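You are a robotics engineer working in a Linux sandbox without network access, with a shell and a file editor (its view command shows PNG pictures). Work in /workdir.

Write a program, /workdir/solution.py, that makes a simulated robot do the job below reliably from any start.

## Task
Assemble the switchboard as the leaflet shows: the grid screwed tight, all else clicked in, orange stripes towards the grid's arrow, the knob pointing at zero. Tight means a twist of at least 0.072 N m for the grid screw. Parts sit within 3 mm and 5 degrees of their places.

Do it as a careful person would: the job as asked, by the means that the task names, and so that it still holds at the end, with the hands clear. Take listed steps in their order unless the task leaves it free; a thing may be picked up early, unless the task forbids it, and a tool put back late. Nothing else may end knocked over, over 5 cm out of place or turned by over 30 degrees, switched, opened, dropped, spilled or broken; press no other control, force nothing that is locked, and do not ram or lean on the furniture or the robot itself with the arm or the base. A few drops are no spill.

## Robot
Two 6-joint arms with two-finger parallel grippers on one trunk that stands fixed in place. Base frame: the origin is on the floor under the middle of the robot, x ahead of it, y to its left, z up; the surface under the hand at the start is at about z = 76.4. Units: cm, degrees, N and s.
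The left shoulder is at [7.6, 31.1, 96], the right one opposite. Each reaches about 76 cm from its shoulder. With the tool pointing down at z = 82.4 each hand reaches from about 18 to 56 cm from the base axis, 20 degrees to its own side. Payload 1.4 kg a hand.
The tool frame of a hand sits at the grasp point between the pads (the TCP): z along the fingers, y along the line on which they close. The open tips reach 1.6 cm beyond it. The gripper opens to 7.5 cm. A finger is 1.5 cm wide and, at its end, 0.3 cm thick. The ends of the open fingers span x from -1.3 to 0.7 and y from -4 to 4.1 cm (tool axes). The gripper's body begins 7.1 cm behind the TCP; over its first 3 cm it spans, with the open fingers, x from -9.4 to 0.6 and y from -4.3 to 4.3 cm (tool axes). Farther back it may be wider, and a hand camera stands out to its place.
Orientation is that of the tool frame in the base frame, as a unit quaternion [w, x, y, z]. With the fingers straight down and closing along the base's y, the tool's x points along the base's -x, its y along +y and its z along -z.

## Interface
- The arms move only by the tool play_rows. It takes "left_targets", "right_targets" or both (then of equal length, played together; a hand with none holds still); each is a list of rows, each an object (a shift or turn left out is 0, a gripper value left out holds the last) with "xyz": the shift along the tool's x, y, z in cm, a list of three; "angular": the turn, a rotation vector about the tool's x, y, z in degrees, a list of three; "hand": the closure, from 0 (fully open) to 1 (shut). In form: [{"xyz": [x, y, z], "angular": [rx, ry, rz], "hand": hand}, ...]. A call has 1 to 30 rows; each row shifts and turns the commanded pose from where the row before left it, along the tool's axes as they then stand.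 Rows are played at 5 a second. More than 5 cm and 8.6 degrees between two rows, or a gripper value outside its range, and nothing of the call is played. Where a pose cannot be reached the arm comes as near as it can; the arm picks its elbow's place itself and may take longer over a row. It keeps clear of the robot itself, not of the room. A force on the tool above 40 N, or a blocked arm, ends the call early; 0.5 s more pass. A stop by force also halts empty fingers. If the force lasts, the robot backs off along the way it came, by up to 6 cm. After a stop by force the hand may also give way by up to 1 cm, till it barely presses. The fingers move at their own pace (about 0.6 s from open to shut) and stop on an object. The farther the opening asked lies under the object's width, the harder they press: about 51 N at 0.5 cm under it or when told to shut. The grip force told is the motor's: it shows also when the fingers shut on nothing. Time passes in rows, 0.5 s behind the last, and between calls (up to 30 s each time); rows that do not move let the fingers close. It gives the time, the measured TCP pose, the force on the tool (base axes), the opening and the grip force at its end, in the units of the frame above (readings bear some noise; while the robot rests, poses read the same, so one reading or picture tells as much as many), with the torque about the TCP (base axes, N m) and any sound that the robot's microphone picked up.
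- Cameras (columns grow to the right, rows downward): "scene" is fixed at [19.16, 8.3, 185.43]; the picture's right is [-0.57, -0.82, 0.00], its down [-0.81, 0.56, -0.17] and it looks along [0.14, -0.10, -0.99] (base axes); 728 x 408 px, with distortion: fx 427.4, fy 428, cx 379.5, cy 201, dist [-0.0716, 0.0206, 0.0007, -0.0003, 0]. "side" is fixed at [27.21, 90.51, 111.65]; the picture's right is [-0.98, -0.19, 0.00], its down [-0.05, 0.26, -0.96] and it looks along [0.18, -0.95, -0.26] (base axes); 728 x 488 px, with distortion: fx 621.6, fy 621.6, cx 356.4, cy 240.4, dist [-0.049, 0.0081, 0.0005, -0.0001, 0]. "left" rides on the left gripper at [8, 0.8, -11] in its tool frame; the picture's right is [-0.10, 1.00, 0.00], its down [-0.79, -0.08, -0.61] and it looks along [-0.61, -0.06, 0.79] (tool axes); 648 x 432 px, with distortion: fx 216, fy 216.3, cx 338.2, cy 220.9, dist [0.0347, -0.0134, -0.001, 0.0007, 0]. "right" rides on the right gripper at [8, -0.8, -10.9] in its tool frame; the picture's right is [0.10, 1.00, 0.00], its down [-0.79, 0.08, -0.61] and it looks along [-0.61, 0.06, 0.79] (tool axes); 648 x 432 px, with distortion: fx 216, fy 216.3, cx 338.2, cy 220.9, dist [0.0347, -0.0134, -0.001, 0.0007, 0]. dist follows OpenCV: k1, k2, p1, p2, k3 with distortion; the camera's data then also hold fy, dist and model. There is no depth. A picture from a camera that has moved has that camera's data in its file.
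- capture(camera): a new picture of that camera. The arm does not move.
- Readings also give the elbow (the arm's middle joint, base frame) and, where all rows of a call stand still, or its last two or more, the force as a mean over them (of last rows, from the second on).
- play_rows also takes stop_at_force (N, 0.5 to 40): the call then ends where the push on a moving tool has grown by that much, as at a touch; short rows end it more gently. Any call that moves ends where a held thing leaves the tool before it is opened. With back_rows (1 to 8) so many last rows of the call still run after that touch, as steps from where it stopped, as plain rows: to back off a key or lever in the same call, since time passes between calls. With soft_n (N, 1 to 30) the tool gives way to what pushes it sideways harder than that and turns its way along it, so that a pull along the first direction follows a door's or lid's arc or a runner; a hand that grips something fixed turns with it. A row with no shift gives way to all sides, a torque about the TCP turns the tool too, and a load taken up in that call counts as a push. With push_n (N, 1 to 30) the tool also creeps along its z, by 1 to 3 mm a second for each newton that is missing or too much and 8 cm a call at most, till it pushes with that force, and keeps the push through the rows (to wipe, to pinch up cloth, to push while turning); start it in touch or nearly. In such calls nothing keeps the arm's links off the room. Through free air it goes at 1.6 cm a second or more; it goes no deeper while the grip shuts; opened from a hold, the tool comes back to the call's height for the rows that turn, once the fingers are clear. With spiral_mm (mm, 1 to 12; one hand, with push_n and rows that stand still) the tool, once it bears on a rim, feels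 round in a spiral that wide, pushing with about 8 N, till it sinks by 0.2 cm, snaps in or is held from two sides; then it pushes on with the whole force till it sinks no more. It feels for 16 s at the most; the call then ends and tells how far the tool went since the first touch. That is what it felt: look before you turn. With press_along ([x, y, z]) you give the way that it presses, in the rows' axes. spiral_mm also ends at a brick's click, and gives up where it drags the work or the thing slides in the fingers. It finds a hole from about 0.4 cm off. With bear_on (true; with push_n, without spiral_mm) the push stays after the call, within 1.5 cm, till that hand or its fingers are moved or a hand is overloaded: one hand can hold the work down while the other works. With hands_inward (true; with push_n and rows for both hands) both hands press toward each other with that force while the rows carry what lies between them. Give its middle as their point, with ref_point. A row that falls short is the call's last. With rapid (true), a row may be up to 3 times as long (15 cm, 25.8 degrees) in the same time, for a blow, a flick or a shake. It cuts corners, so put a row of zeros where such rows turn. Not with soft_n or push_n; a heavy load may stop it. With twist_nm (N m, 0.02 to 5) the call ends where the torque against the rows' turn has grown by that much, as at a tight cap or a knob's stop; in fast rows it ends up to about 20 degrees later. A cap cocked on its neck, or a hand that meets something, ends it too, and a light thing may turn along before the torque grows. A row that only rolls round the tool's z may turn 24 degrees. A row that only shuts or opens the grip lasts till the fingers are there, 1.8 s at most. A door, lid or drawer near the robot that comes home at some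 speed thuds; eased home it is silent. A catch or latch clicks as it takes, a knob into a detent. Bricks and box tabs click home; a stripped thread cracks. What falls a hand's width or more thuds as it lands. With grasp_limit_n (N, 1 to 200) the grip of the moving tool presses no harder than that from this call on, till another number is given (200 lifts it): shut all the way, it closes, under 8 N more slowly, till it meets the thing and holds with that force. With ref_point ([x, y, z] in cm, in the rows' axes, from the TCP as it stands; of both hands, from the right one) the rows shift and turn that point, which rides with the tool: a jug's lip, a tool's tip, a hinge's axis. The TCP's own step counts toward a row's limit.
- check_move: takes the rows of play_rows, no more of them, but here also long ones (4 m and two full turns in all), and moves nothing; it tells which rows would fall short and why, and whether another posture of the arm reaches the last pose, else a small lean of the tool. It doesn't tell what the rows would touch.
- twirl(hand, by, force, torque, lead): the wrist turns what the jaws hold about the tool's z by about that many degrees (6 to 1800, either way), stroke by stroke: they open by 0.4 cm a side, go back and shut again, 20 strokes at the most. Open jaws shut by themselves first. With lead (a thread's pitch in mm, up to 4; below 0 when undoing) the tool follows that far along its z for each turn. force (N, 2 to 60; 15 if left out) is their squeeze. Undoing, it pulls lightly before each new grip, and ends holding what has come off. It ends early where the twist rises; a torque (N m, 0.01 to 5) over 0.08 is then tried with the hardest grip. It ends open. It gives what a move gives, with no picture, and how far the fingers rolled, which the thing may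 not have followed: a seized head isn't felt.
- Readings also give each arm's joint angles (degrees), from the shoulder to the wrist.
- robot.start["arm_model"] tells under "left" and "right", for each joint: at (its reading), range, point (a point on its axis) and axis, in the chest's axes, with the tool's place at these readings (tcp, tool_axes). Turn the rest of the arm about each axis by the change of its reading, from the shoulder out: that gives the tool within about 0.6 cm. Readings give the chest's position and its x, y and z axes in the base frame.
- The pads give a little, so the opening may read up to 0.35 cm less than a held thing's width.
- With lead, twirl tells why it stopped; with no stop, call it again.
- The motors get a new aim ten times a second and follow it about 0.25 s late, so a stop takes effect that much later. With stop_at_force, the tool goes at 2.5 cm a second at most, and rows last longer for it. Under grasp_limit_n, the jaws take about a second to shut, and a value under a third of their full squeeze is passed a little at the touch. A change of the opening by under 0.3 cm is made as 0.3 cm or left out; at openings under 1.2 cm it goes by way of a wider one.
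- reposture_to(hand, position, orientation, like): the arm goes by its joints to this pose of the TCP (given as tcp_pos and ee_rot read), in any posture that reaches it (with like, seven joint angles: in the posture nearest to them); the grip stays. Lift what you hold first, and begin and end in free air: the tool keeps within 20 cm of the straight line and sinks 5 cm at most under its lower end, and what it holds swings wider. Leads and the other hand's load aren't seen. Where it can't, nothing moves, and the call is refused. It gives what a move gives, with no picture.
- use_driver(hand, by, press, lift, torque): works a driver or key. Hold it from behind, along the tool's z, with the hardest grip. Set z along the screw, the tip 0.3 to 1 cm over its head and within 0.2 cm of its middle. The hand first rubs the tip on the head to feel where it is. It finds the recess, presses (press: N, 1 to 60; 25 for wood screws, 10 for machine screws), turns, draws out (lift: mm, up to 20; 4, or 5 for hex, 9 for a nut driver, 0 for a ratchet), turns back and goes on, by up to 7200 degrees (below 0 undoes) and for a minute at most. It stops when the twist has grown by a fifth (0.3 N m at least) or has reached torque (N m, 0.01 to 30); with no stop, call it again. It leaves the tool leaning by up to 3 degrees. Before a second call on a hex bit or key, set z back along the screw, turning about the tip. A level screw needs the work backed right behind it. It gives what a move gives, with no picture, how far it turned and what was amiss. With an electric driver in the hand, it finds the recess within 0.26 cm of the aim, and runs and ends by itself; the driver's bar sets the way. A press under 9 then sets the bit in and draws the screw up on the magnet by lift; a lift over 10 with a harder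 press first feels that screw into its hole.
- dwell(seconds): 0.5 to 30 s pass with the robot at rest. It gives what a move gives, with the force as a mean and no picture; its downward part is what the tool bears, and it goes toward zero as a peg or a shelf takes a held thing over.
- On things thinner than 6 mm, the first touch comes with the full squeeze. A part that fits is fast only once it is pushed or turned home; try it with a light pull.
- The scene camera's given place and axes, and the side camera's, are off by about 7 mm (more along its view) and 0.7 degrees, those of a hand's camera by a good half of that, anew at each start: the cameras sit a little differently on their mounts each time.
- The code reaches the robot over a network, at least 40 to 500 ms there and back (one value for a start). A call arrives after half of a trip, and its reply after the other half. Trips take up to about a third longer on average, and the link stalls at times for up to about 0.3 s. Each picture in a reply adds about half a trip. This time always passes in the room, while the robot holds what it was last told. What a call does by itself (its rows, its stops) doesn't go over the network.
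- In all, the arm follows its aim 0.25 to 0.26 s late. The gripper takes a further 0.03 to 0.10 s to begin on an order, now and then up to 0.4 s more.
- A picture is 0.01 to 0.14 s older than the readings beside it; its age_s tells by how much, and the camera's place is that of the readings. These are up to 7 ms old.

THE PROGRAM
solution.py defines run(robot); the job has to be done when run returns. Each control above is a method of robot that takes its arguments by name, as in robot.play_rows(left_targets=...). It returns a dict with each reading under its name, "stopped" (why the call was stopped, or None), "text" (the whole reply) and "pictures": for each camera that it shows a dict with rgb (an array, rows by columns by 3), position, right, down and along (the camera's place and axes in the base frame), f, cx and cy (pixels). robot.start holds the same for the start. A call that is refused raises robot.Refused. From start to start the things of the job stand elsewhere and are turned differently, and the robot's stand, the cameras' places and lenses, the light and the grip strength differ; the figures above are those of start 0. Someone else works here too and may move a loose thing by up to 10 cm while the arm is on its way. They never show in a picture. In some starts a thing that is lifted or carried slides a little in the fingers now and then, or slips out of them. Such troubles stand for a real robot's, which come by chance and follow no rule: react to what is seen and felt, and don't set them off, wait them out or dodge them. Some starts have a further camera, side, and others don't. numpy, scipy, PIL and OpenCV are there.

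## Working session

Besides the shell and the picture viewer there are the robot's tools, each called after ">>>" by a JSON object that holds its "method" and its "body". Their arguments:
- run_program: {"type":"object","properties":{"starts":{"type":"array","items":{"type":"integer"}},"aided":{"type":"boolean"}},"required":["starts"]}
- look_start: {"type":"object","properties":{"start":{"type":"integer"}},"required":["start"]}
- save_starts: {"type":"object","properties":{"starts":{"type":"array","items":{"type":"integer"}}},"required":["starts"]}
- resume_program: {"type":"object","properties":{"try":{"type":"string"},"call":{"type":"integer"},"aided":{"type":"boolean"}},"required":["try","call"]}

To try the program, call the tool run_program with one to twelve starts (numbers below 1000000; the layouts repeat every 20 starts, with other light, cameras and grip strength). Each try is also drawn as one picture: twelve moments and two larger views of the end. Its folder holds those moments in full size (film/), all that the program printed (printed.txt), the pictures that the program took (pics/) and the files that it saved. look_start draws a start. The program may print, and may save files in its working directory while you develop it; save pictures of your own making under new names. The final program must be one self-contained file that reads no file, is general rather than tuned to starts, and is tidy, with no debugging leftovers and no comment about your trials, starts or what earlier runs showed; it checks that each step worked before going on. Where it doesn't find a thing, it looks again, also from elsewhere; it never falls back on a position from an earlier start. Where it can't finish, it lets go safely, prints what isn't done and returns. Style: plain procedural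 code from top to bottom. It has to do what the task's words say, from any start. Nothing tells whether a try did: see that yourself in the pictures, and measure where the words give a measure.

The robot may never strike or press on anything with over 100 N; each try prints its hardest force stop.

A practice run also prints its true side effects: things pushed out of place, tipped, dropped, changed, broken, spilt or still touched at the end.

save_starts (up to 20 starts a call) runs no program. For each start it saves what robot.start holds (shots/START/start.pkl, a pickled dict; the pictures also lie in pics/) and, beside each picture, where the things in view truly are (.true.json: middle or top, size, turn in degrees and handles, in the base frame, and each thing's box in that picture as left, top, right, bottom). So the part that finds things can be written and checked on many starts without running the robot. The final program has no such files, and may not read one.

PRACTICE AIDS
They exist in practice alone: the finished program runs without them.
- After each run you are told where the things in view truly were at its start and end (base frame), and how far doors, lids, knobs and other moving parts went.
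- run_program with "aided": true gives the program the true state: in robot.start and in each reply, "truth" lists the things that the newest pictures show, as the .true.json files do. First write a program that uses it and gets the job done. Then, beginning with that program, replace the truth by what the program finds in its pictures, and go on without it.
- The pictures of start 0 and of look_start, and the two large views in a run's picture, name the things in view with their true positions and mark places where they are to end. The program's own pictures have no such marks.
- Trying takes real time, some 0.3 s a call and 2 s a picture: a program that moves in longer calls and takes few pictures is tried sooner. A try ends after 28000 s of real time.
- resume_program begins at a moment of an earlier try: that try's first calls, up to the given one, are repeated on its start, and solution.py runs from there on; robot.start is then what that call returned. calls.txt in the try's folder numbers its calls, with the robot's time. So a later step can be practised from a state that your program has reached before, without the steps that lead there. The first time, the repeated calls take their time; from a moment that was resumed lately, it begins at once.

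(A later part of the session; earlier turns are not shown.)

```bash
cd /workdir; cat src/k_work.py
```

```text
# ---------------------------------------------------------------- taking parts and putting them home

# How high over its seat a part is when it begins to enter, and how high when it is in but not yet pressed home.
ENTRIES = dict(grid=(0.5, 0.2), screw=(0.72, 0.5), knob=(0.8, 0.45), plate=(1.9, 0.5),
               **{kind: (1.4, 1.08) for kind in sum(LOOKALIKES, ())})

# How high over its underside a part is where it is pressed to click it in.
TOPS = dict(rocker=3.0, indicator=3.1, fuse=3.13, socket=2.7, regulator=2.7, knob=1.57, plate=2.8)

# Where a part is tried, one after the other, along the hand's x and y from its seat.
TAPS = 0.13 * np.array([(0, 0, 0), (1, 0, 0), (-1, 0, 0), (0, 1, 0), (0, -1, 0), (0, 0, 0)])

# The degrees by which a joint of the wrist gives way to 1 N on a lever of 1 cm.
WRIST_GIVE = 0.047

MOST_FAILURES = 6


def seat_of(part):
    return part.base.pose @ part.seat


def locate(part):
    """Make sure where a loose part is and how it lies, searching for it if need be. A find that does not bear a
    closer look is a dud, and the search goes on elsewhere."""
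    near, part.duds = middle_of(part), []
    found = not part.lost and inspect(part)
    while not found and len(part.duds) < 4 and seek([part], near):
        found = inspect(part)
        part.duds.append(middle_of(part))
    part.lost, part.duds = not found, []
    if not found:
        part.pose = shifted(part.pose, near - middle_of(part))
    return found


def box_share(view):
    """How many edge points of the box and its contents the picture should show, and the share of them that it does."""
    return overall(view.shares[part] for part in family(things_of("box")[0]) if part in view.shares)


def box_shows(view):
    count, share = box_share(view)
    return count >= 30 and share > 0.42


def find_box():
    box = things_of("box")[0]
    for _ in range(2):
        if seek([box], middle_of(box)) and box_shows(look_at(middle_of(box), 24)):
            return True
    lose(box)
    return False


def take(part, plan):
    """Come to the part with an eye on it, grip it and lift it. Tells whether it is held as planned."""
    hand, planned = plan.hand, part.pose

    def aim(share):
        tools = [part.pose @ plan.grip, shifted(planned @ plan.grip, twist_between(planned, part.pose, plan.centre)[:3])]
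        return shifted(tools[int(joint_room(joints_for(hand, tools[0])) < 0.5)], share * plan.away)

    def come(share):
        if not settle(hand, aim(share), 0.2, 2) or not sight(hand, part):
            return False
        moved = twist_between(planned, part.pose, plan.centre)
        return norm(moved[:3]) < 0.9 and norm(moved[3:]) < 14 and (share < 1 or not plan.home or faces_right(part, world.view))

    if not travel(hand, aim(1), plan.opening):
        return False
    if not (come(1) and come(0.35) and slide(hand, aim(0), step=0.5) and settle(hand, aim(0), 0.06, 2)):
        slide(hand, shifted(planned @ plan.grip, plan.away))
        return False
    set_opening(hand, 0, grasp_limit_n=200)
    tool = tool_of(hand)
    if abs(hand.width - plan.width + 0.07) > 0.35 and not (part.kind == "screw" and not plan.home and 0.15 < hand.width < 1.8):
        set_opening(hand, plan.opening)
        slide(hand, shifted(tool, plan.away), step=1.5)
        return False
    slip = twist_between(inv(plan.grip), inv(tool) @ part.pose, plan.centre) * (1, 0, 1, 0, 1, 0)
    set_holder(part, hand)
    part.grip, hand.held_width = nudged(plan.hold, slip, carry(plan.hold, plan.centre)), hand.width
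    put(part, tool @ part.grip, (0.07, 0.03, 0.07, 0.8, 1.5, 1.0))
    slide(hand, shifted(tool, plan.away), step=0.8)
    return not let_fall(hand) and (part.kind == "screw" or sight(hand, part))


def let_go(hand, opening):
    """Open the fingers and rise; the part stays where it is."""
    if hand.held is not None:
        set_holder(hand.held, None)
    set_opening(hand, opening)
    slide(hand, shifted(tool_of(hand), 1.2 * UP), shifted(tool_of(hand), 3.5 * UP), step=1.2)


def set_down(part, plan, origin):
    """Put a held part where the plan says, or else back where it came from, and let it come to rest."""
    hand = plan.hand
    tool, rest = (origin @ plan.grip, origin) if plan.release is None else (plan.release, plan.rest)
    floor = carry(rest, part.shape.corners)[:, 2].min()
    if travel(hand, shifted(tool, 3.5 * UP)):
        look(hand)
        lowest = carry(tool @ part.grip, part.shape.corners)[:, 2].min()
        tool = shifted(tool, max(floor - lowest + 0.04, -0.3 * (part.kind != "screw")) * UP)
        slide(hand, shifted(tool, 0.8 * UP), step=1.0)
        settle(hand, shifted(tool, 0.8 * UP), 0.15, 1)
        slide(hand, tool, step=0.4)
    elif hand.held is not None:
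        press(hand, 3, 6)
    if hand.held is not None:
        let_go(hand, min(hand.held_width + 1.2, FULL_OPENING))
        put(part, rest, np.array([0.4, 0.4, 0.05, 1, 1, 5]))


def disturb(amount=0.2):
    """The work is touched and may shift."""
    box, grid = things_of("box", "grid")
    loosen(box, amount * LEVEL)
    loosen(grid, 0.05 * LEVEL * (grid.host is not None))


def press(hand, force, seconds=1.2):
    """Push lightly straight down."""
    disturb()
    play(hand, [{}] * round(5 * seconds), push_n=force, press_along=(-tool_of(hand)[2, :3]).tolist())


def bear_down(hand, clicks):
    """Push ever harder on what the hand touches till it clicks, then ease off. The soft wrist is braced against
    each push, or it would give way and shove the box aside."""
    joints, start, braced = hand.joints, tool_of(hand), 0
    for force in (10, 19, 30, 3):
        if force > 3 and world.clicks > clicks:
            continue
        frames = arm_pose(joints - np.outer(np.linspace(braced, max(force - 4, 0), 4), WRIST_GIVE * wrist_levers(joints)))
        braced = max(force - 4, 0)
        going = play(hand, rows_along(frames) + [{}] * 3, push_n=force, press_along=(-frames[1, 2, :3]).tolist())
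        for _ in range(8):
            if going and force == 30 and world.clicks == clicks and hand.force[2] < 35:
                going = play(hand, [dict(xyz=(-0.1 * frames[-1, 2, :3]).tolist())] + [{}] * 2)
        if not going:
            break
    disturb(0.25 + norm((tool_of(hand) - start)[:2, 3]))


def over_seat(part, plan, height):
    """The tool pose that holds a part so high over its seat."""
    return shifted(seat_of(part) @ plan.spin, height * UP) @ inv(part.grip)


def height_over_seat(part, plan):
    """How high a held part still is; the arm bends a little under a push, which its readings do not show."""
    return (middle_of(part) - carry(seat_of(part), part.shape.middle))[2] + 0.03 * max(plan.hand.force[2], 0)


def feel_tip(screw, plan):
    """Touch the grid beside the hole with a screw's tip, which tells how far it stands out of the fingers."""
    hand = plan.hand
    slide(hand, shifted(tool_of(hand), screw.base.pose[:3, 0]))
    press(hand, 4)
    screw.pose = shifted(screw.pose, np.clip(ENTRIES["screw"][0] - height_over_seat(screw, plan), -0.6, 0.6) * UP)
    screw.grip = inv(tool_of(hand)) @ screw.pose
    slide(hand, shifted(tool_of(hand), 0.8 * UP))


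def start_thread(screw, plan):
    """The corner of a leaning fingertip meets the grid before the screw meets its thread: right the hand a little."""
    hand = plan.hand
    lean = turn_vector(turn_onto(-tool_of(hand)[:3, 2], UP))
    if height_over_seat(screw, plan) > 0.22 and norm(lean) > 10:
        slide(hand, nudged(tool_of(hand), np.r_[0, 0, 0, 9 * unit(lean)], screw.pose[:3, 3]), swing=3)
        press(hand, 4)


def line_up(part, plan):
    """Bring a held part right over its seat. Tells whether both showed and the grip still allows it to go in."""
    hand, entry, box = plan.hand, ENTRIES[part.kind][0], root_host(part.base)
    aim = functools.partial(over_seat, part, plan)

    def in_sight(least=30):
        shown = not let_fall(hand) and sight(hand, part)
        if box_share(world.view)[0] >= least and not box_shows(world.view):
            lose(box)
        return shown and not box.lost

    # A large part hides its seat, so it first stands a little aside.
    aside = unit(aim(0)[:3, 0] * (1, 1, 0)) * (part.shape.radius > 6)
    outlooks = poses(aim(entry + 3)[:3, 3] - np.outer((5, 2.5, 0), aside), aim(0)[:3, :3])
    handy = (joint_room(joints_for(hand, outlooks)) > 2) & (clearance(hand, outlooks, hand.width, obstacles(), part, 3) > 0.8)
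    if not travel(hand, outlooks[np.argmax(handy | [0, 0, 1])]) or not in_sight():
        return False
    if not slide(hand, aim(entry + 2.2), aim(entry + 0.7)):
        return False
    if part.kind == "screw":
        feel_tip(part, plan)
    for index in range(4):
        if not settle(hand, aim(entry + 0.4), 0.08, 2) or not in_sight(200 if aside.any() else 30):
            return False
        miss = twist_between(part.pose, shifted(seat_of(part) @ plan.spin, (entry + 0.4) * UP))
        if norm(miss[:2]) < (0.06, 0.13, 0.15, 0)[index] and norm(miss[3:]) < (5 if part.kind == "screw" else 0.8):
            break
    lowest = aim(0.1)
    return (joint_room(joints_for(hand, lowest)) > 0 and norm(miss[:2]) < 0.25
            and clearance(hand, lowest[None], hand.width, obstacles(part))[0] > -0.15)


def lower_in(part, plan):
    """Lower a part lightly into its seat. Where it stands on the rim, lift it and try a little to each side,
    since sliding it would drag the box along. Tells whether it has entered."""
    hand, (entry, inside) = plan.hand, ENTRIES[part.kind]
    for tap in TAPS * (1.5 if part.kind == "screw" else 1) - (0.06 * (part.kind in LOOKALIKES[0]), 0, 0):
        above = over_seat(part, plan, entry + 0.3 if part.kind != "plate" else 1.1)
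        above = shifted(above, turn((0, 0, yaw_of(above))) @ tap + part.base.pose[:3, :3] @ part.favour)
        if not settle(hand, above, 0.07, 3) or let_fall(hand):
            return False
        slide(hand, shifted(above, -0.45 * UP), step=0.25)
        press(hand, 4, 1.6)
        if height_over_seat(part, plan) < inside:
            return True
        inside = max(inside, min(height_over_seat(part, plan), entry + 0.3) - 0.3)
        slide(hand, shifted(tool_of(hand), 0.6 * UP))
    return False


def pressing_pose(hand, axes, place):
    """A tool pose that has the fingertips on the place, turned from these axes till the wrist is over it if it can be."""
    for share in (1, 0.75, 0.5, 0.25, 0):
        upright = turn(share * turn_vector(turn_onto(-axes @ (4.4, 0, 21), UP))) @ axes
        tool = pose(place - upright @ (0.08 + np.clip(-8 * upright[2, 0], -0.52, 0.52), 0, 1.62), upright)
        tools = np.array([shifted(tool, 0.5 * UP), shifted(tool, 3.5 * UP)])
        if (joint_room(joints_for(hand, tools)) > 5).all() and (clearance(hand, tools, 1.4, obstacles()) > 0.1).all():
            break
    return tool


def click_in(part, hand):
    """Press with the fingertips on a part that stands in its seat, in its middle and then to either side;
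    tells whether it has clicked."""
    clicks, axes, opening = world.clicks, tool_of(hand)[:3, :3], 1.4 * (part.kind == "regulator")
    along = np.array({"knob": (0.4, 0, 0), "plate": (0, 3.5, 0), "regulator": (0.8, 0, 0)}.get(part.kind, (1.1, 0, 0)))
    for side in (0, 1, -1):
        if not (box_shows(look(hand)) or find_box()):
            return False
        above = shifted(pressing_pose(hand, axes, carry(seat_of(part), side * along + TOPS[part.kind] * UP)),
                        (max(ENTRIES[part.kind][1], 0.8) + 0.2) * UP)
        if norm(tool_of(hand)[:3, 3] - above[:3, 3]) > 7 and not travel(hand, shifted(above, 2 * UP)):
            return False
        set_opening(hand, opening, grasp_limit_n=200)
        slide(hand, shifted(above, UP), above, step=1.5)
        settle(hand, above, 0.1, 2)
        press(hand, 4, 1.6)
        bear_down(hand, clicks)
        slide(hand, shifted(tool_of(hand), 1.2 * UP), shifted(tool_of(hand), 3 * UP), step=1.2)
        if world.clicks > clicks:
            return True
    return False


def off_seat(part):
    """Look from two sides how a part lies that was let go in its seat: its distance from there, and its turn."""
    put(part, seat_of(part), (0.3, 0.3, 0.3, 3, 3, 1.5))
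    views = []
    for _ in range(2):
        views.append(look_at(middle_of(part), 15 + part.shape.radius, views))
    miss = twist_between(seat_of(part), part.pose, part.shape.middle)
    return (norm(miss[:3]), norm(miss[3:])) if all(part not in view.missed for view in views) else (np.inf, np.inf)


def make_fast(part, plan, clicks):
    """Let go of a part that has entered its seat, and press it home if it is of a kind that clicks. A narrow module
    tips easily and the knob turns, so these are first pressed while the fingers keep them straight. A part that has
    wedged is squeezed straight and pressed again; pulling it out would lift the box. Tells whether it is home."""
    hand, grip, opening = plan.hand, inv(part.grip), loose_opening(plan.width)
    if part.kind in LOOKALIKES[0] + ("knob",):
        bear_down(hand, clicks)
    elif part.kind == "screw":
        start_thread(part, plan)
    height = np.clip(height_over_seat(part, plan), 0, 1)
    let_go(hand, opening)
    part.host, part.seat = part.base, part.seat @ plan.spin
    put(part, shifted(seat_of(part), height * UP), UNSEATED)
    for _ in range(3):
        if part.kind == "screw" or part.kind in TOPS and (world.clicks > clicks or click_in(part, hand)):
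            break
        distance, angle = off_seat(part)
        if part.kind == "grid" and distance < 0.25 and angle < 1.6:
            break
        if part.kind == "grid" or distance > 1.2 or angle > 15 or not box_shows(look(hand)):
            return False
        tool = shifted(seat_of(part), max(middle_of(part)[2] - carry(seat_of(part), part.shape.middle)[2], 0) * UP) @ grip
        if not (travel(hand, shifted(tool, 3 * UP), opening + 0.5) and slide(hand, tool, step=0.7) and settle(hand, tool)):
            return False
        set_opening(hand, 0, grasp_limit_n=200)
        press(hand, 4)
        bear_down(hand, clicks)
        let_go(hand, opening)
    else:
        world.undone.append("the %s stands in its seat but was not heard to click" % part.kind)
    put(part, seat_of(part), SEATED)
    return True


def put_home(part, plan):
    """Seat a held part and let go of it; tells whether it sits there."""
    hand, box, clicks = plan.hand, root_host(part.base), world.clicks
    for _ in range(3):
        if box.lost and not find_box():
            return False
        if line_up(part, plan):
            if lower_in(part, plan):
                return make_fast(part, plan, clicks)
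            slide(hand, shifted(tool_of(hand), 2 * UP), step=0.8)
        elif not box.lost:
            return False
        if let_fall(hand) or hand.held is None:
            return False
        loosen(part, (0.1, 0.02, 0.1, 1, 4, 1))
    return False


def fit_part(part):
    """Get a part into its seat, by way of other places where it lies awkwardly or is out of reach."""
    failures = 0
    for _ in range(10):
        if part.base.lost and not find_box() or not locate(part):
            failures += 3
        else:
            plan, origin = plan_move(part, seat_of(part), 0.5 * failures), part.pose
            taken = plan is not None and take(part, plan)
            if taken and plan.home and put_home(part, plan):
                return True
            part.host = None
            failures += not taken or plan.home
            if part.holder is not None:
                set_down(part, plan, origin)
        if failures > MOST_FAILURES:
            break
    return False


# ---------------------------------------------------------------- turning the screws

# Kinds of stroke: degrees a row, degrees in all, newtons of bearing down, and the twist (N m) that ends it.
RUNNING, FIRM, PROOF = (8, 360, 5, 0.12), (2.5, 45, 9, 0.17), (2.5, 25, 9, 0.12)


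def screw_grip(place, yaw, pitch):
    """The tool pose that has the fingertips round a screw's head, just over the grid."""
    return pointing(place + 0.05 * UP, yaw, pitch) @ flat(-0.1 - pitch / 45, 0, -1.62) @ flat(0, 0, -pitch / 130)


def best_stroke(place):
    """The hand, its pitch and the yaws from and to which it can turn the screw farthest in one go."""
    yaws, offers = np.arange(200.0, -200, -5), []
    for hand, pitch in itertools.product(world.hands, (0, 7, 14, 21)):
        tools = screw_grip(place, yaws + yaw_towards(hand, place), pitch)
        joints = joints_for(hand, tools)
        free = (joint_room(joints) > 3) & (np.abs(joints[:, 5]) < 108) & (np.abs(yaws) < 150)
        free &= clearance(hand, tools, 2.2, obstacles(*things_of("screw"))) > -0.05
        first, last = np.flatnonzero(np.diff(free)).reshape(-1, 2).T
        offers += [(5 * (b - a) - 1.5 * abs(pitch - 7) - 10 * hand.parked - norm(place - hand.shoulder[:3, 3]), hand, pitch,
                    *(yaws[[a + 1, b]] + yaw_towards(hand, place))) for a, b in zip(first, last) if b - a > 8]
    return max(offers, key=lambda offer: offer[0], default=None)


def yaw_towards(hand, place):
    return np.degrees(np.arctan2(*(place - hand.shoulder[:3, 3])[1::-1]))


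def turn_stroke(screw, hand, pitch, first, last, stroke, home):
    """Grip the head, bear down on it so that the box stays put, and turn it; then let go and turn back.
    Tells whether the twist rose as far as the stroke asks, or None if the head was not there."""
    step, reach, force, twist = stroke
    yaws = np.arange(first, max(last, first - reach) - 0.01, -step)
    for depth in (0, 0.15):
        settle(hand, screw_grip(mouth_of(screw) - depth * UP, first, pitch), 0.07, 3)
        set_opening(hand, 0, grasp_limit_n=200)
        if 0.5 < hand.width < 1.1:
            break
        set_opening(hand, 2.2)
    stiff, turned = None, 0
    if hand.width < 1.1:
        press(hand, force, 0.6)
        start, mouth = tool_of(hand), mouth_of(screw)
        tools = screw_grip(np.linspace(mouth, home if stroke is RUNNING else mouth, len(yaws)), yaws, pitch)
        tools[:, 2, 3] = start[2, 3]
        slide(hand, *tools[1:], swing=8.4, push_n=force, press_along=(-start[2, :3]).tolist(), twist_nm=twist)
        stiff, turned = "torque grew" in world.stop, (yaw_of(start) - yaw_of(tool_of(hand)) + 20) % 360 - 20
        screw.turned += turned
        set_opening(hand, 2.2)
    yaws = np.linspace(first - turned, first, 2 + int(abs(turned) / 8))
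    slide(hand, shifted(tool_of(hand), UP), *screw_grip(mouth_of(screw) + UP, yaws, pitch)[1:], swing=8.4)
    return stiff


def mouth_of(screw):
    return carry(seat_of(screw), (0, 0, ENTRIES["screw"][0]))


def run_in(screw):
    """Turn the screw with the fingertips till it seats, pull it up firmly, and prove that it then resists.
    Tells whether it does, or None if it was not to be found."""
    home, offer, stroke = mouth_of(screw), best_stroke(mouth_of(screw)), RUNNING
    if offer is None:
        return False
    _, hand, pitch, first, last = offer
    if not travel(hand, screw_grip(home + 3 * UP, first, pitch), 2.2):
        return False
    for _ in range(9 + int(7 * 360 / (first - last))):
        loosen(root_host(screw), 0.2 * LEVEL)
        stiff = turn_stroke(screw, hand, pitch, first, last, stroke, home) if box_shows(look(hand)) else None
        if stiff is None or stiff and stroke is PROOF:
            return stiff
        stroke = PROOF if stroke is FIRM else FIRM if stiff and screw.turned > 4.5 * 360 else RUNNING
    return False


def tighten(screw):
    """Tells whether the screw has been pulled tight. One that is not in its hole is fetched again."""
    screw.turned = 0
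    for attempt in range(5):
        tight = (attempt == 0 or find_box()) and run_in(screw)
        if tight:
            return True
        if tight is None and attempt % 2:
            screw.host, screw.lost, screw.turned = None, True, 0
            if not fit_part(screw):
                break
    return False
```

```bash
cd /workdir; for s in 21 23 26 28 30 31 32 35 36 39; do echo "== $s"; grep -E "ST |press|line_up|felt" runs/044_start$s/log.txt | awk '/felt/{n++} {print}' | sed -n '/felt/,$p' | cut -c1-170 | grep -v "press 1[0-9]" | head -22 | sed 's/^ *[0-9]* c[0-9]* *//' ; done
```

```text
== 21
felt  TRUE d[-0.02 -0.01 -0.07] yaw 151 tilt 4
line_up True off [-0.05  0.05  1.12 -0.04 -0.02  0.2 ]  TRUE d[ 0.05  0.01 -0.01] yaw 152 tilt 4
press 4 lev [ -4. -11.   0.] drift 0.18 bend 1.1 F 2 h -0.10
ST pressed [-0.1  0.   0.5] 0
ST leant [-0.1  0.   0.5] 0
ST opened [-0.1  0.   0.5] 0
ST risen [-0.1  0.   0.5] 0
press 4 lev [  1. -12.   0.] drift 0.14 bend 1.2 F 3 h 0.67
felt  TRUE d[ 0.04 -0.15 -0.04] yaw 136 tilt 4
line_up True off [ 0.12  0.02  1.22 -0.18 -0.24  0.09]  TRUE d[ 0.08 -0.1  -0.02] yaw 136 tilt 4
press 4 lev [  1. -12.   0.] drift 0.17 bend 1.3 F 3 h 0.19
ST pressed [0.  0.  0.7] 2
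ST leant [0.  0.  0.7] 2
ST opened [0.  0.  0.5] 0
ST risen [0.  0.  0.5] 0
== 23
felt  TRUE d[ 0.18 -0.32 -0.1 ] yaw 150 tilt 4
line_up True off [ 0.11  0.01  1.24 -0.3  -0.43  0.05]  TRUE d[ 0.02 -0.01 -0.04] yaw 151 tilt 3
press 4 lev [ -2. -11.   0.] drift 0.12 bend 1.1 F 3 h 0.07
ST pressed [0.04 0.   0.5 ] 0
ST leant [0.04 0.   0.5 ] 0
ST opened [0.04 0.   0.5 ] 0
ST risen [0.04 0.   0.5 ] 0
press 4 lev [  4. -12.   0.] drift 0.18 bend 1.1 F 2 h 0.70
felt  TRUE d[ 0.06 -0.12 -0.1 ] yaw -106 tilt 3
line_up True off [-0.05  0.02  1.06 -0.23  0.18  0.07]  TRUE d[-0.   -0.05  0.04] yaw -106 tilt 3
press 4 lev [  3. -12.   0.] drift 0.27 bend 1.3 F 3 h 0.12
ST pressed [-0.13  0.3   0.7 ] 2
ST leant [-0.13  0.3   0.7 ] 2
ST opened [ 0.8 -0.3  0.7] 78
ST risen [ 0.8 -0.3  0.7] 78
== 26
felt  TRUE d[-0.12  0.12  0.  ] yaw -63 tilt 5
line_up False off [ 0.04 -0.01  1.1   0.08 -0.26 -0.1 ]  TRUE d[-0.11  0.    0.02] yaw -64 tilt 5
press 4 lev [ 2. 12.  0.] drift 0.22 bend 1.1 F 3 h 0.62
felt  TRUE d[0.02 0.07 0.  ] yaw -61 tilt 3
line_up True off [ 0.05  0.01  1.22  0.13 -0.08 -0.08]  TRUE d[-0.03  0.08 -0.  ] yaw -61 tilt 4
press 4 lev [ 2. 12.  0.] drift 0.30 bend 1.4 F 3 h 0.32
ST pressed [-0.1 -0.2  0.8] 3
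press 4 lev [ 0. 10.  0.] drift 0.00 bend 0.0 F 5 h 0.26
ST leant [-0.1 -0.3  0.6] 11
ST opened [-0.2 -0.2  0.4] 32
ST risen [-0.2 -0.2  0.4] 31
press 4 lev [-0. 11.  0.] drift 0.16 bend 0.7 F 3 h 0.86
felt  TRUE d[ 0.22  0.21 -0.01] yaw 48 tilt 8
line_up True off [ 0.06  0.02  1.2  -0.   -0.34  0.18]  TRUE d[0.13 0.08 0.01] yaw 48 tilt 9
press 4 lev [-0. 11.  0.] drift 0.17 bend 0.9 F 3 h 0.08
ST pressed [0.  0.  0.5] 1
ST leant [0.  0.  0.5] 1
ST opened [0.  0.  0.5] 0
ST risen [0.  0.  0.5] 0
== 28
felt  TRUE d[-0.13 -0.09 -0.06] yaw -132 tilt 3
line_up True off [-0.06  0.02  1.01  0.06  0.08  0.06]  TRUE d[-0.03 -0.05  0.  ] yaw -133 tilt 3
press 4 lev [ -0. -12.   0.] drift 0.25 bend 0.7 F 3 h -0.04
ST pressed [0.  0.  0.5] 0
ST leant [0.  0.  0.5] 0
ST opened [0.  0.  0.5] 0
ST risen [0.  0.  0.5] 0
press 4 lev [  6. -12.  -0.] drift 0.24 bend 1.3 F 2 h 0.45
felt  TRUE d[-0.07 -0.34 -0.12] yaw -149 tilt 4
line_up True off [ 0.   -0.    1.09 -0.15 -0.04  0.35]  TRUE d[-0.12 -0.08  0.01] yaw -148 tilt 4
press 4 lev [  6. -12.  -0.] drift 0.19 bend 1.0 F 3 h 0.37
ST pressed [-0.2  0.2  0.9] 4
press 4 lev [  4. -11.  -0.] drift 0.00 bend 0.0 F 5 h 0.28
ST leant [-0.2  0.3  0.7] 7
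ST opened [-0.3 -0.2  0.6] 60
ST risen [-0.3 -0.2  0.6] 59
== 30
felt  TRUE d[-0.    0.02 -0.03] yaw -150 tilt 2
line_up True off [-0.   -0.07  1.13  0.11 -0.02 -0.08]  TRUE d[ 0.01 -0.07 -0.02] yaw -151 tilt 2
press 4 lev [ 3. 13. -0.] drift 0.25 bend 1.1 F 3 h 0.36
ST pressed [ 0.2 -0.2  0.8] 2
press 4 lev [ 2. 12. -0.] drift 0.03 bend 0.2 F 5 h 0.28
ST leant [ 0.2 -0.3  0.7] 7
ST opened [0.  0.  0.5] 0
ST risen [0.  0.  0.5] 0
press 4 lev [  7. -11.  -0.] drift 0.18 bend 1.3 F 2 h 0.62
felt  TRUE d[ 0.09 -0.11 -0.  ] yaw -118 tilt 3
line_up True off [ 0.05 -0.02  1.08 -0.13 -0.25  0.11]  TRUE d[0.04 0.04 0.04] yaw -117 tilt 4
press 4 lev [  7. -11.  -0.] drift 0.30 bend 1.4 F 3 h 0.70
press 4 lev [  7. -12.  -0.] drift 0.26 bend 1.2 F 4 h 0.69
press 4 lev [  7. -11.  -0.] drift 0.12 bend 0.6 F 3 h 0.39
ST pressed [ 0.1 -0.2  0.8] 3
press 4 lev [  5. -10.  -0.] drift 0.06 bend 0.4 F 5 h 0.08
ST leant [ 0.1 -0.   0.5] 6
ST opened [-0.1 -0.   0.5] 0
ST risen [-0.1 -0.   0.5] 0
== 31
felt  TRUE d[ 0.02 -0.19  0.  ] yaw 30 tilt 2
line_up True off [-0.03 -0.04  1.05 -0.1   0.34 -0.05]  TRUE d[0.02 0.02 0.07] yaw 30 tilt 2
press 4 lev [  3. -10.   0.] drift 0.26 bend 0.4 F 4 h 0.22
ST pressed [0.3 0.2 0.7] 2
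ST leant [0.3 0.2 0.7] 2
ST opened [0.1 0.  0.5] 0
ST risen [0.1 0.  0.5] 0
press 4 lev [  1. -12.   0.] drift 0.26 bend 1.0 F 3 h 0.67
felt  TRUE d[ 0.03 -0.17 -0.05] yaw -73 tilt 1
line_up True off [-0.05 -0.02  1.15 -0.28  0.29 -0.  ]  TRUE d[-0.05 -0.02 -0.16] yaw -73 tilt 1
press 4 lev [  1. -12.   0.] drift 0.33 bend 1.4 F 4 h 0.39
ST pressed [0.2 0.  0.8] 1
press 4 lev [ -0. -10.   0.] drift 0.00 bend 0.0 F 5 h 0.31
ST leant [0.2 0.  0.7] 8
ST opened [0.2 0.2 0.4] 35
ST risen [0.2 0.1 0.4] 33
line_up True off [-0.01 -0.02  1.79  0.16  0.09 -0.08]  TRUE d[-0.06 -0.07  0.08] yaw 0 tilt 1
press 4 lev [3. 2. 0.] drift 0.04 bend 0.0 F 1 h 0.09
press 4 lev [-2. -0. -0.] drift 0.08 bend 0.2 F 2 dz -1.10
line_up True off [ 0.04 -0.02  1.27 -0.24  0.22 -0.06]  TRUE d[ 0.04 -0.03  0.01] yaw 0 tilt 1
press 4 lev [3. 1. 0.] drift 0.03 bend 0.1 F 3 h 0.15
== 32
felt  TRUE d[-0.09  0.02 -0.08] yaw -73 tilt 3
line_up True off [-0.03  0.05  1.18  0.03 -0.    0.19]  TRUE d[-0.02 -0.   -0.07] yaw -73 tilt 3
press 4 lev [ 0. 12.  0.] drift 0.29 bend 1.1 F 3 h 0.35
ST pressed [0.1 0.  0.8] 2
press 4 lev [-0. 10.  0.] drift 0.00 bend 0.0 F 5 h 0.28
ST leant [0.2 0.  0.7] 10
ST opened [-0.3 -0.2  0.7] 57
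ST risen [-0.3 -0.1  0.7] 55
press 4 lev [ 3. 10.  0.] drift 0.18 bend 0.6 F 3 h 0.66
felt  TRUE d[-0.14  0.03 -0.02] yaw -15 tilt 1
line_up True off [-0.07 -0.01  1.17 -0.06  0.12  0.04]  TRUE d[-0.15 -0.04  0.14] yaw -15 tilt 1
press 4 lev [ 3. 10.  0.] drift 0.16 bend 0.8 F 3 h -0.03
ST pressed [ 0.  -0.   0.6] 2
ST leant [ 0.  -0.   0.6] 2
ST opened [ 0.  -0.   0.5] 0
ST risen [ 0.  -0.   0.5] 0
line_up True off [ 0.05 -0.04  1.82 -0.31 -0.04  0.23]  TRUE d[-0.04 -0.07  0.16] yaw 1 tilt 1
press 4 lev [2. 2. 0.] drift 0.07 bend 0.1 F 1 h 0.06
press 4 lev [-0.  1.  0.] drift 0.01 bend 0.1 F 1 dz -1.05
line_up True off [ 0.    0.04  1.13 -0.12 -0.04  0.13]  TRUE d[-0.06  0.03  0.03] yaw 1 tilt 0
press 4 lev [ 1. -2. -0.] drift 0.05 bend 0.0 F 4 h 0.71
press 4 lev [ 1. -2. -0.] drift 0.02 bend 0.0 F 4 h 0.80
== 35
felt  TRUE d[-0.06  0.12 -0.09] yaw 155 tilt 1
line_up True off [-0.01 -0.02  1.33  0.38  0.17 -0.27]  TRUE d[ 0.    0.02 -0.01] yaw 154 tilt 2
press 4 lev [-0. 12.  0.] drift 0.25 bend 1.3 F 3 h 0.20
ST pressed [ 0.1 -0.   0.7] 2
ST leant [ 0.1 -0.   0.7] 2
ST opened [0.  0.  0.5] 0
ST risen [0.  0.  0.5] 0
== 36
felt  TRUE d[ 0.1   0.04 -0.04] yaw 124 tilt 2
line_up True off [ 0.03 -0.04  1.23  0.01 -0.3  -0.07]  TRUE d[-0.05 -0.07 -0.02] yaw 124 tilt 2
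press 4 lev [ 1. 13. -0.] drift 0.15 bend 1.1 F 4 h 0.22
ST pressed [0.01 0.01 0.7 ] 2
ST leant [0.01 0.01 0.7 ] 2
ST opened [0.01 0.01 0.5 ] 0
ST risen [0.01 0.01 0.5 ] 0
press 4 lev [  5. -13.  -0.] drift 0.33 bend 1.6 F 2 h 0.67
felt  TRUE d[ 0.12 -0.12 -0.03] yaw 79 tilt 1
line_up True off [-0.04 -0.09  1.13 -0.24  0.05  0.16]  TRUE d[ 0.05 -0.04  0.05] yaw 80 tilt 3
press 4 lev [  5. -13.  -0.] drift 0.42 bend 2.1 F 4 h 0.22
ST pressed [0.11 0.28 0.7 ] 1
press 4 lev [  3. -12.  -0.] drift 0.01 bend 0.1 F 5 h 0.10
ST leant [0.1  0.18 0.6 ] 9
ST opened [0.   0.19 0.5 ] 30
ST risen [0.   0.19 0.5 ] 30
== 39
felt  TRUE d[ 0.05  0.17 -0.05] yaw -29 tilt 3
line_up True off [ 0.03  0.08  1.02  0.45 -0.08  0.1 ]  TRUE d[0.01 0.   0.09] yaw -29 tilt 2
press 4 lev [ 4. 14. -0.] drift 0.42 bend 1.7 F 3 h 0.25
ST pressed [ 0.17 -0.2   0.8 ] 3
press 4 lev [ 2. 13. -0.] drift 0.03 bend 0.2 F 5 h 0.23
ST leant [ 0.16 -0.3   0.7 ] 6
ST opened [0.07 0.   0.5 ] 0
ST risen [0.07 0.   0.5 ] 0
press 4 lev [  4. -11.  -0.] drift 0.19 bend 1.0 F 2 h 0.63
felt  TRUE d[ 0.02 -0.07 -0.07] yaw 34 tilt 5
line_up True off [-0.06 -0.07  1.09 -0.17 -0.23  0.22]  TRUE d[-0.06  0.01  0.03] yaw 35 tilt 6
press 4 lev [  4. -11.  -0.] drift 0.26 bend 1.4 F 4 h 0.35
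ST pressed [-0.27  0.1   0.8 ] 5
press 4 lev [  2. -10.   0.] drift 0.04 bend 0.0 F 5 h 0.30
ST leant [-0.36  0.31  0.7 ] 11
ST opened [-0.03  0.2   0.5 ] 42
ST risen [-0.03  0.2   0.5 ] 42
```

```bash
cd /workdir; cat src/f_moves.py; grep -n -i "screw" src/b_models.py src/e_track.py src/i_look.py src/j_plan.py | cut -c1-220
```

```text
# ---------------------------------------------------------------- moving the arms

FULL_OPENING = 7.5


def note(reply):
    """Take over the readings of a reply."""
    world.reply = reply
    world.clicks += any(line.startswith("heard:") and ("snap" in line or "click" in line) for line in reply["text"].split("\n"))
    for hand in world.hands:
        hand.read = pose(reply[hand.name + "_tcp_pos"],
                         Rotation.from_quat(np.roll(reply[hand.name + "_ee_rot"], -1)).as_matrix())
        hand.width, hand.squeeze = reply[hand.name + "_width"], reply[hand.name + "_grip_force"]
        hand.force = np.array(reply.get(hand.name + "_mean force", reply[hand.name + "_ft_force"]), float)
        hand.torque = np.array(reply[hand.name + "_torque"], float)
        if hand.last_read is None or np.abs(hand.read - hand.last_read).max() > 0.025:
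            hand.last_read = hand.read
            note_joints(hand, arm_joints(inv(hand.shoulder) @ shifted(hand.read, -hand.bias)))
    return reply


def meet_robot(robot):
    world.robot, start = robot, robot.start
    chest = pose(start["chest position"], np.transpose(start["chest axes"]))
    for name in ("left", "right"):
        points = carry(chest, start["arm_model"][name]["point"])
        world.hands.append(Record(name=name, shoulder=flat(*points[0, :2], points[1, 2]), error=ERROR_MEAN.copy(),
                                  slot=new_slot(ERROR_DOUBT), joints=np.zeros(6), last_read=None, aim=None, held=None,
                                  sightings=[], bias=np.zeros(3), parked=True, calibrated=False))
    note(start)
    for hand in world.hands:
        hand.mount = inv(hand.read) @ make_view(start["pictures"][hand.name]).pose


def mean_pose(frames):
    return nudged(frames[0], np.median([twist_between(frames[0], frame) for frame in frames], axis=0))


def reckoned_mount(hand):
    """The camera's pose on the tool as the motors reckon it, and the constant shift that the tool's reading bears."""
    reads, cameras = np.swapaxes(hand.sightings, 0, 1)
    mount = mean_pose(inv(reads) @ cameras)
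    slopes = np.dstack([reads[:, :3, :3], np.tile(np.eye(3), (len(reads), 1, 1))]).reshape(-1, 6)
    misses = (reads - cameras @ inv(mount))[:, :3, 3].ravel()
    shifts = np.linalg.solve(slopes.T @ slopes + np.diag(np.repeat((0, 0.15), 3)), slopes.T @ misses)
    return pose(-shifts[:3]) @ mount, shifts[3:]


def take_view(hand):
    """A picture from the hand's camera. Its place is steadier than the tool's reading, so the joints follow it."""
    view = make_view(world.robot.capture(camera=hand.name)["pictures"][hand.name])
    hand.sightings.append((hand.read, view.pose))
    mount, hand.bias = reckoned_mount(hand)
    note_joints(hand, arm_joints(inv(hand.shoulder) @ view.pose @ inv(mount)))
    view.hand, view.width, view.pose = hand, hand.width, tool_of(hand) @ mount_of(hand)
    view.robot = robot_bodies(hand)
    return view


def between(start, end, step=4.5, swing=8.0):
    """Poses along the straight way from one pose to another, the first left out."""
    twist = twist_between(start, end)
    count = int(max(1, np.ceil(max(norm(twist[:3]) / step, norm(twist[3:]) / swing))))
    return [nudged(start, twist * (index + 1) / count) for index in range(count)]


def rows_along(frames):
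    return [dict(xyz=step[:3, 3].tolist(), angular=turn_vector(step).tolist()) for step in inv(frames[:-1]) @ frames[1:]]


def rows_through(hand, joints):
    """Rows that lead through these postures. A small miss of the last aim is mostly chance, so only a share of it
    is made up for."""
    way = [hand.shoulder @ arm_pose(hand.joints)]
    if hand.aim is not None:
        miss = twist_between(way[0], hand.aim)
        way = [nudged(way[0], miss * np.interp(norm(miss[:3]) + norm(miss[3:]) / 8, (0.2, 0.5), (0.55, 0)))]
    for frame in hand.shoulder @ arm_pose(np.array(joints)):
        way += between(way[-1], frame, 4.9, 8.5)
    hand.aim = way[-1]
    return rows_along(np.array(way))


def play(hand, rows, **options):
    """Plays rows; tells whether they all ran."""
    aim, hand.aim = hand.aim, None
    for first in range(0, len(rows), 30):
        try:
            reply = note(world.robot.play_rows(**{hand.name + "_targets": rows[first:first + 30]}, **options))
        except world.robot.Refused:
            return False
        if reply["stopped"] or "out of reach" in reply["text"]:
            world.stop = reply["text"]
            return False
    hand.aim = None if "push_n" in options else aim
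    return True


def slide(hand, *tools, step=4.5, swing=8.0, **options):
    """Move the tool straight through these true poses, unless that would stretch the arm; tells whether it got there."""
    way = [tool_of(hand)]
    for tool in tools:
        way += between(way[-1], tool, step, swing)
    joints, world.stop = joints_for(hand, way[1:]), ""
    if joint_room(joints[-1]) < min(-2, joint_room(hand.joints) - 0.5):
        return False
    return play(hand, rows_through(hand, joints), **options)


def settle(hand, tool, within=0.07, tries=4):
    """The joints' friction leaves the tool a little off its aim: close the gap. Tells whether nothing was in the way."""
    for _ in range(tries):
        miss = twist_between(tool_of(hand), tool)
        if norm(miss[:3] * (1, 1, 0.7)) < within and norm(miss[3:]) < 8 * within:
            break
        if not slide(hand, tool) or norm(hand.force) > 22:
            return False
    return True


def closure(opening):
    return float(np.clip(1 - opening / FULL_OPENING, 0, 1))


def set_opening(hand, opening, **options):
    play(hand, [dict(hand=closure(opening))], **options)


def calibrate_camera(hand):
    """Measure how the camera sits on the hand; tells whether enough of the fingers' outline showed."""
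    views = []
    for opening in (3.0, 5.0, FULL_OPENING):
        set_opening(hand, opening)
        views.append(take_view(hand))
    hand.mount, world.doubt[hand.slot, hand.slot][MOUNT, MOUNT], share = fit_mount(reckoned_mount(hand)[0], views)
    return share > 0.55
src/b_models.py:78:        screw=solid(disc(0, 0, D['cr'], D['cz'], D['ct'], "steel"), disc(0, 0, D['cs'], 0, D['cz'], "steel")),
src/i_look.py:99:              if thing.holder in (None, view.hand) and thing.kind not in ("driver", "screw")]
src/i_look.py:165:    fineness = dict(tones=[STEEL]) if things[0].kind == "screw" else dict(stride=2)
src/i_look.py:167:    for kinds in (["box"], ["grid"], ["plate"], ["driver"], sum(LOOKALIKES, ()), ["knob"], ["screw"]):
src/i_look.py:185:    board, tiny = world.things[0], things[0].kind == "screw"
src/i_look.py:210:    seeds = [seed for seed in seeds_of([body], evidences, 3 * (thing.kind == "screw")) if norm((seed - middle)[:2]) < 2.8]
src/i_look.py:230:    if part.kind != "screw":
src/i_look.py:233:    found = refit_screw(part, view)
src/i_look.py:282:    for kind in ("box", "grid", "plate", "driver", "knob", "screw", "screw") + 3 * ("rocker",) + sum(LOOKALIKES, ()):
src/j_plan.py:15:    screw=[(ALONG_Y, (0, 0, 1.5), 0.8, 0, True), (ALONG_Y, (0, 0, 0.45), 0.35, 1, False)],
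src/j_plan.py:23:ROUND, EITHER_WAY = ("screw", "knob"), ("screw", "fuse", "indicator")
src/j_plan.py:32:        pitch, contact = lattice(range(-180, 180, 4 if kind == "screw" else 6), range(len(CONTACTS))).T
src/j_plan.py:64:    levers = wrist_levers(joints_for(hand, tools[np.isfinite(cost)])) * (0, 0, 0, 1, 1.3, 1) * (part.kind != "screw")
src/j_plan.py:103:    rests = (78, -78) if part.kind == "screw" else (0,) if shape.radius > 6 else (0, 90, -90, 180)
src/j_plan.py:104:    tips = (0, 20, -20, 42, -42) if part.kind == "screw" else (0,) if shape.radius > 6 else (0, 8, -8, 16, -16)
src/j_plan.py:189:    # A lying screw that is out of reach for a square pinch is fetched askew; the fingers turn it as they close.
src/j_plan.py:190:    askew = range(-110, 115, 5) if part.kind == "screw" and abs(part.pose[2, 2]) < 0.96 else (0,)
src/j_plan.py:192:    floor = min(carry(part.pose, part.shape.corners)[:, 2].min(), BOARD_Z) - 0.9 * (part.kind != "screw")
```

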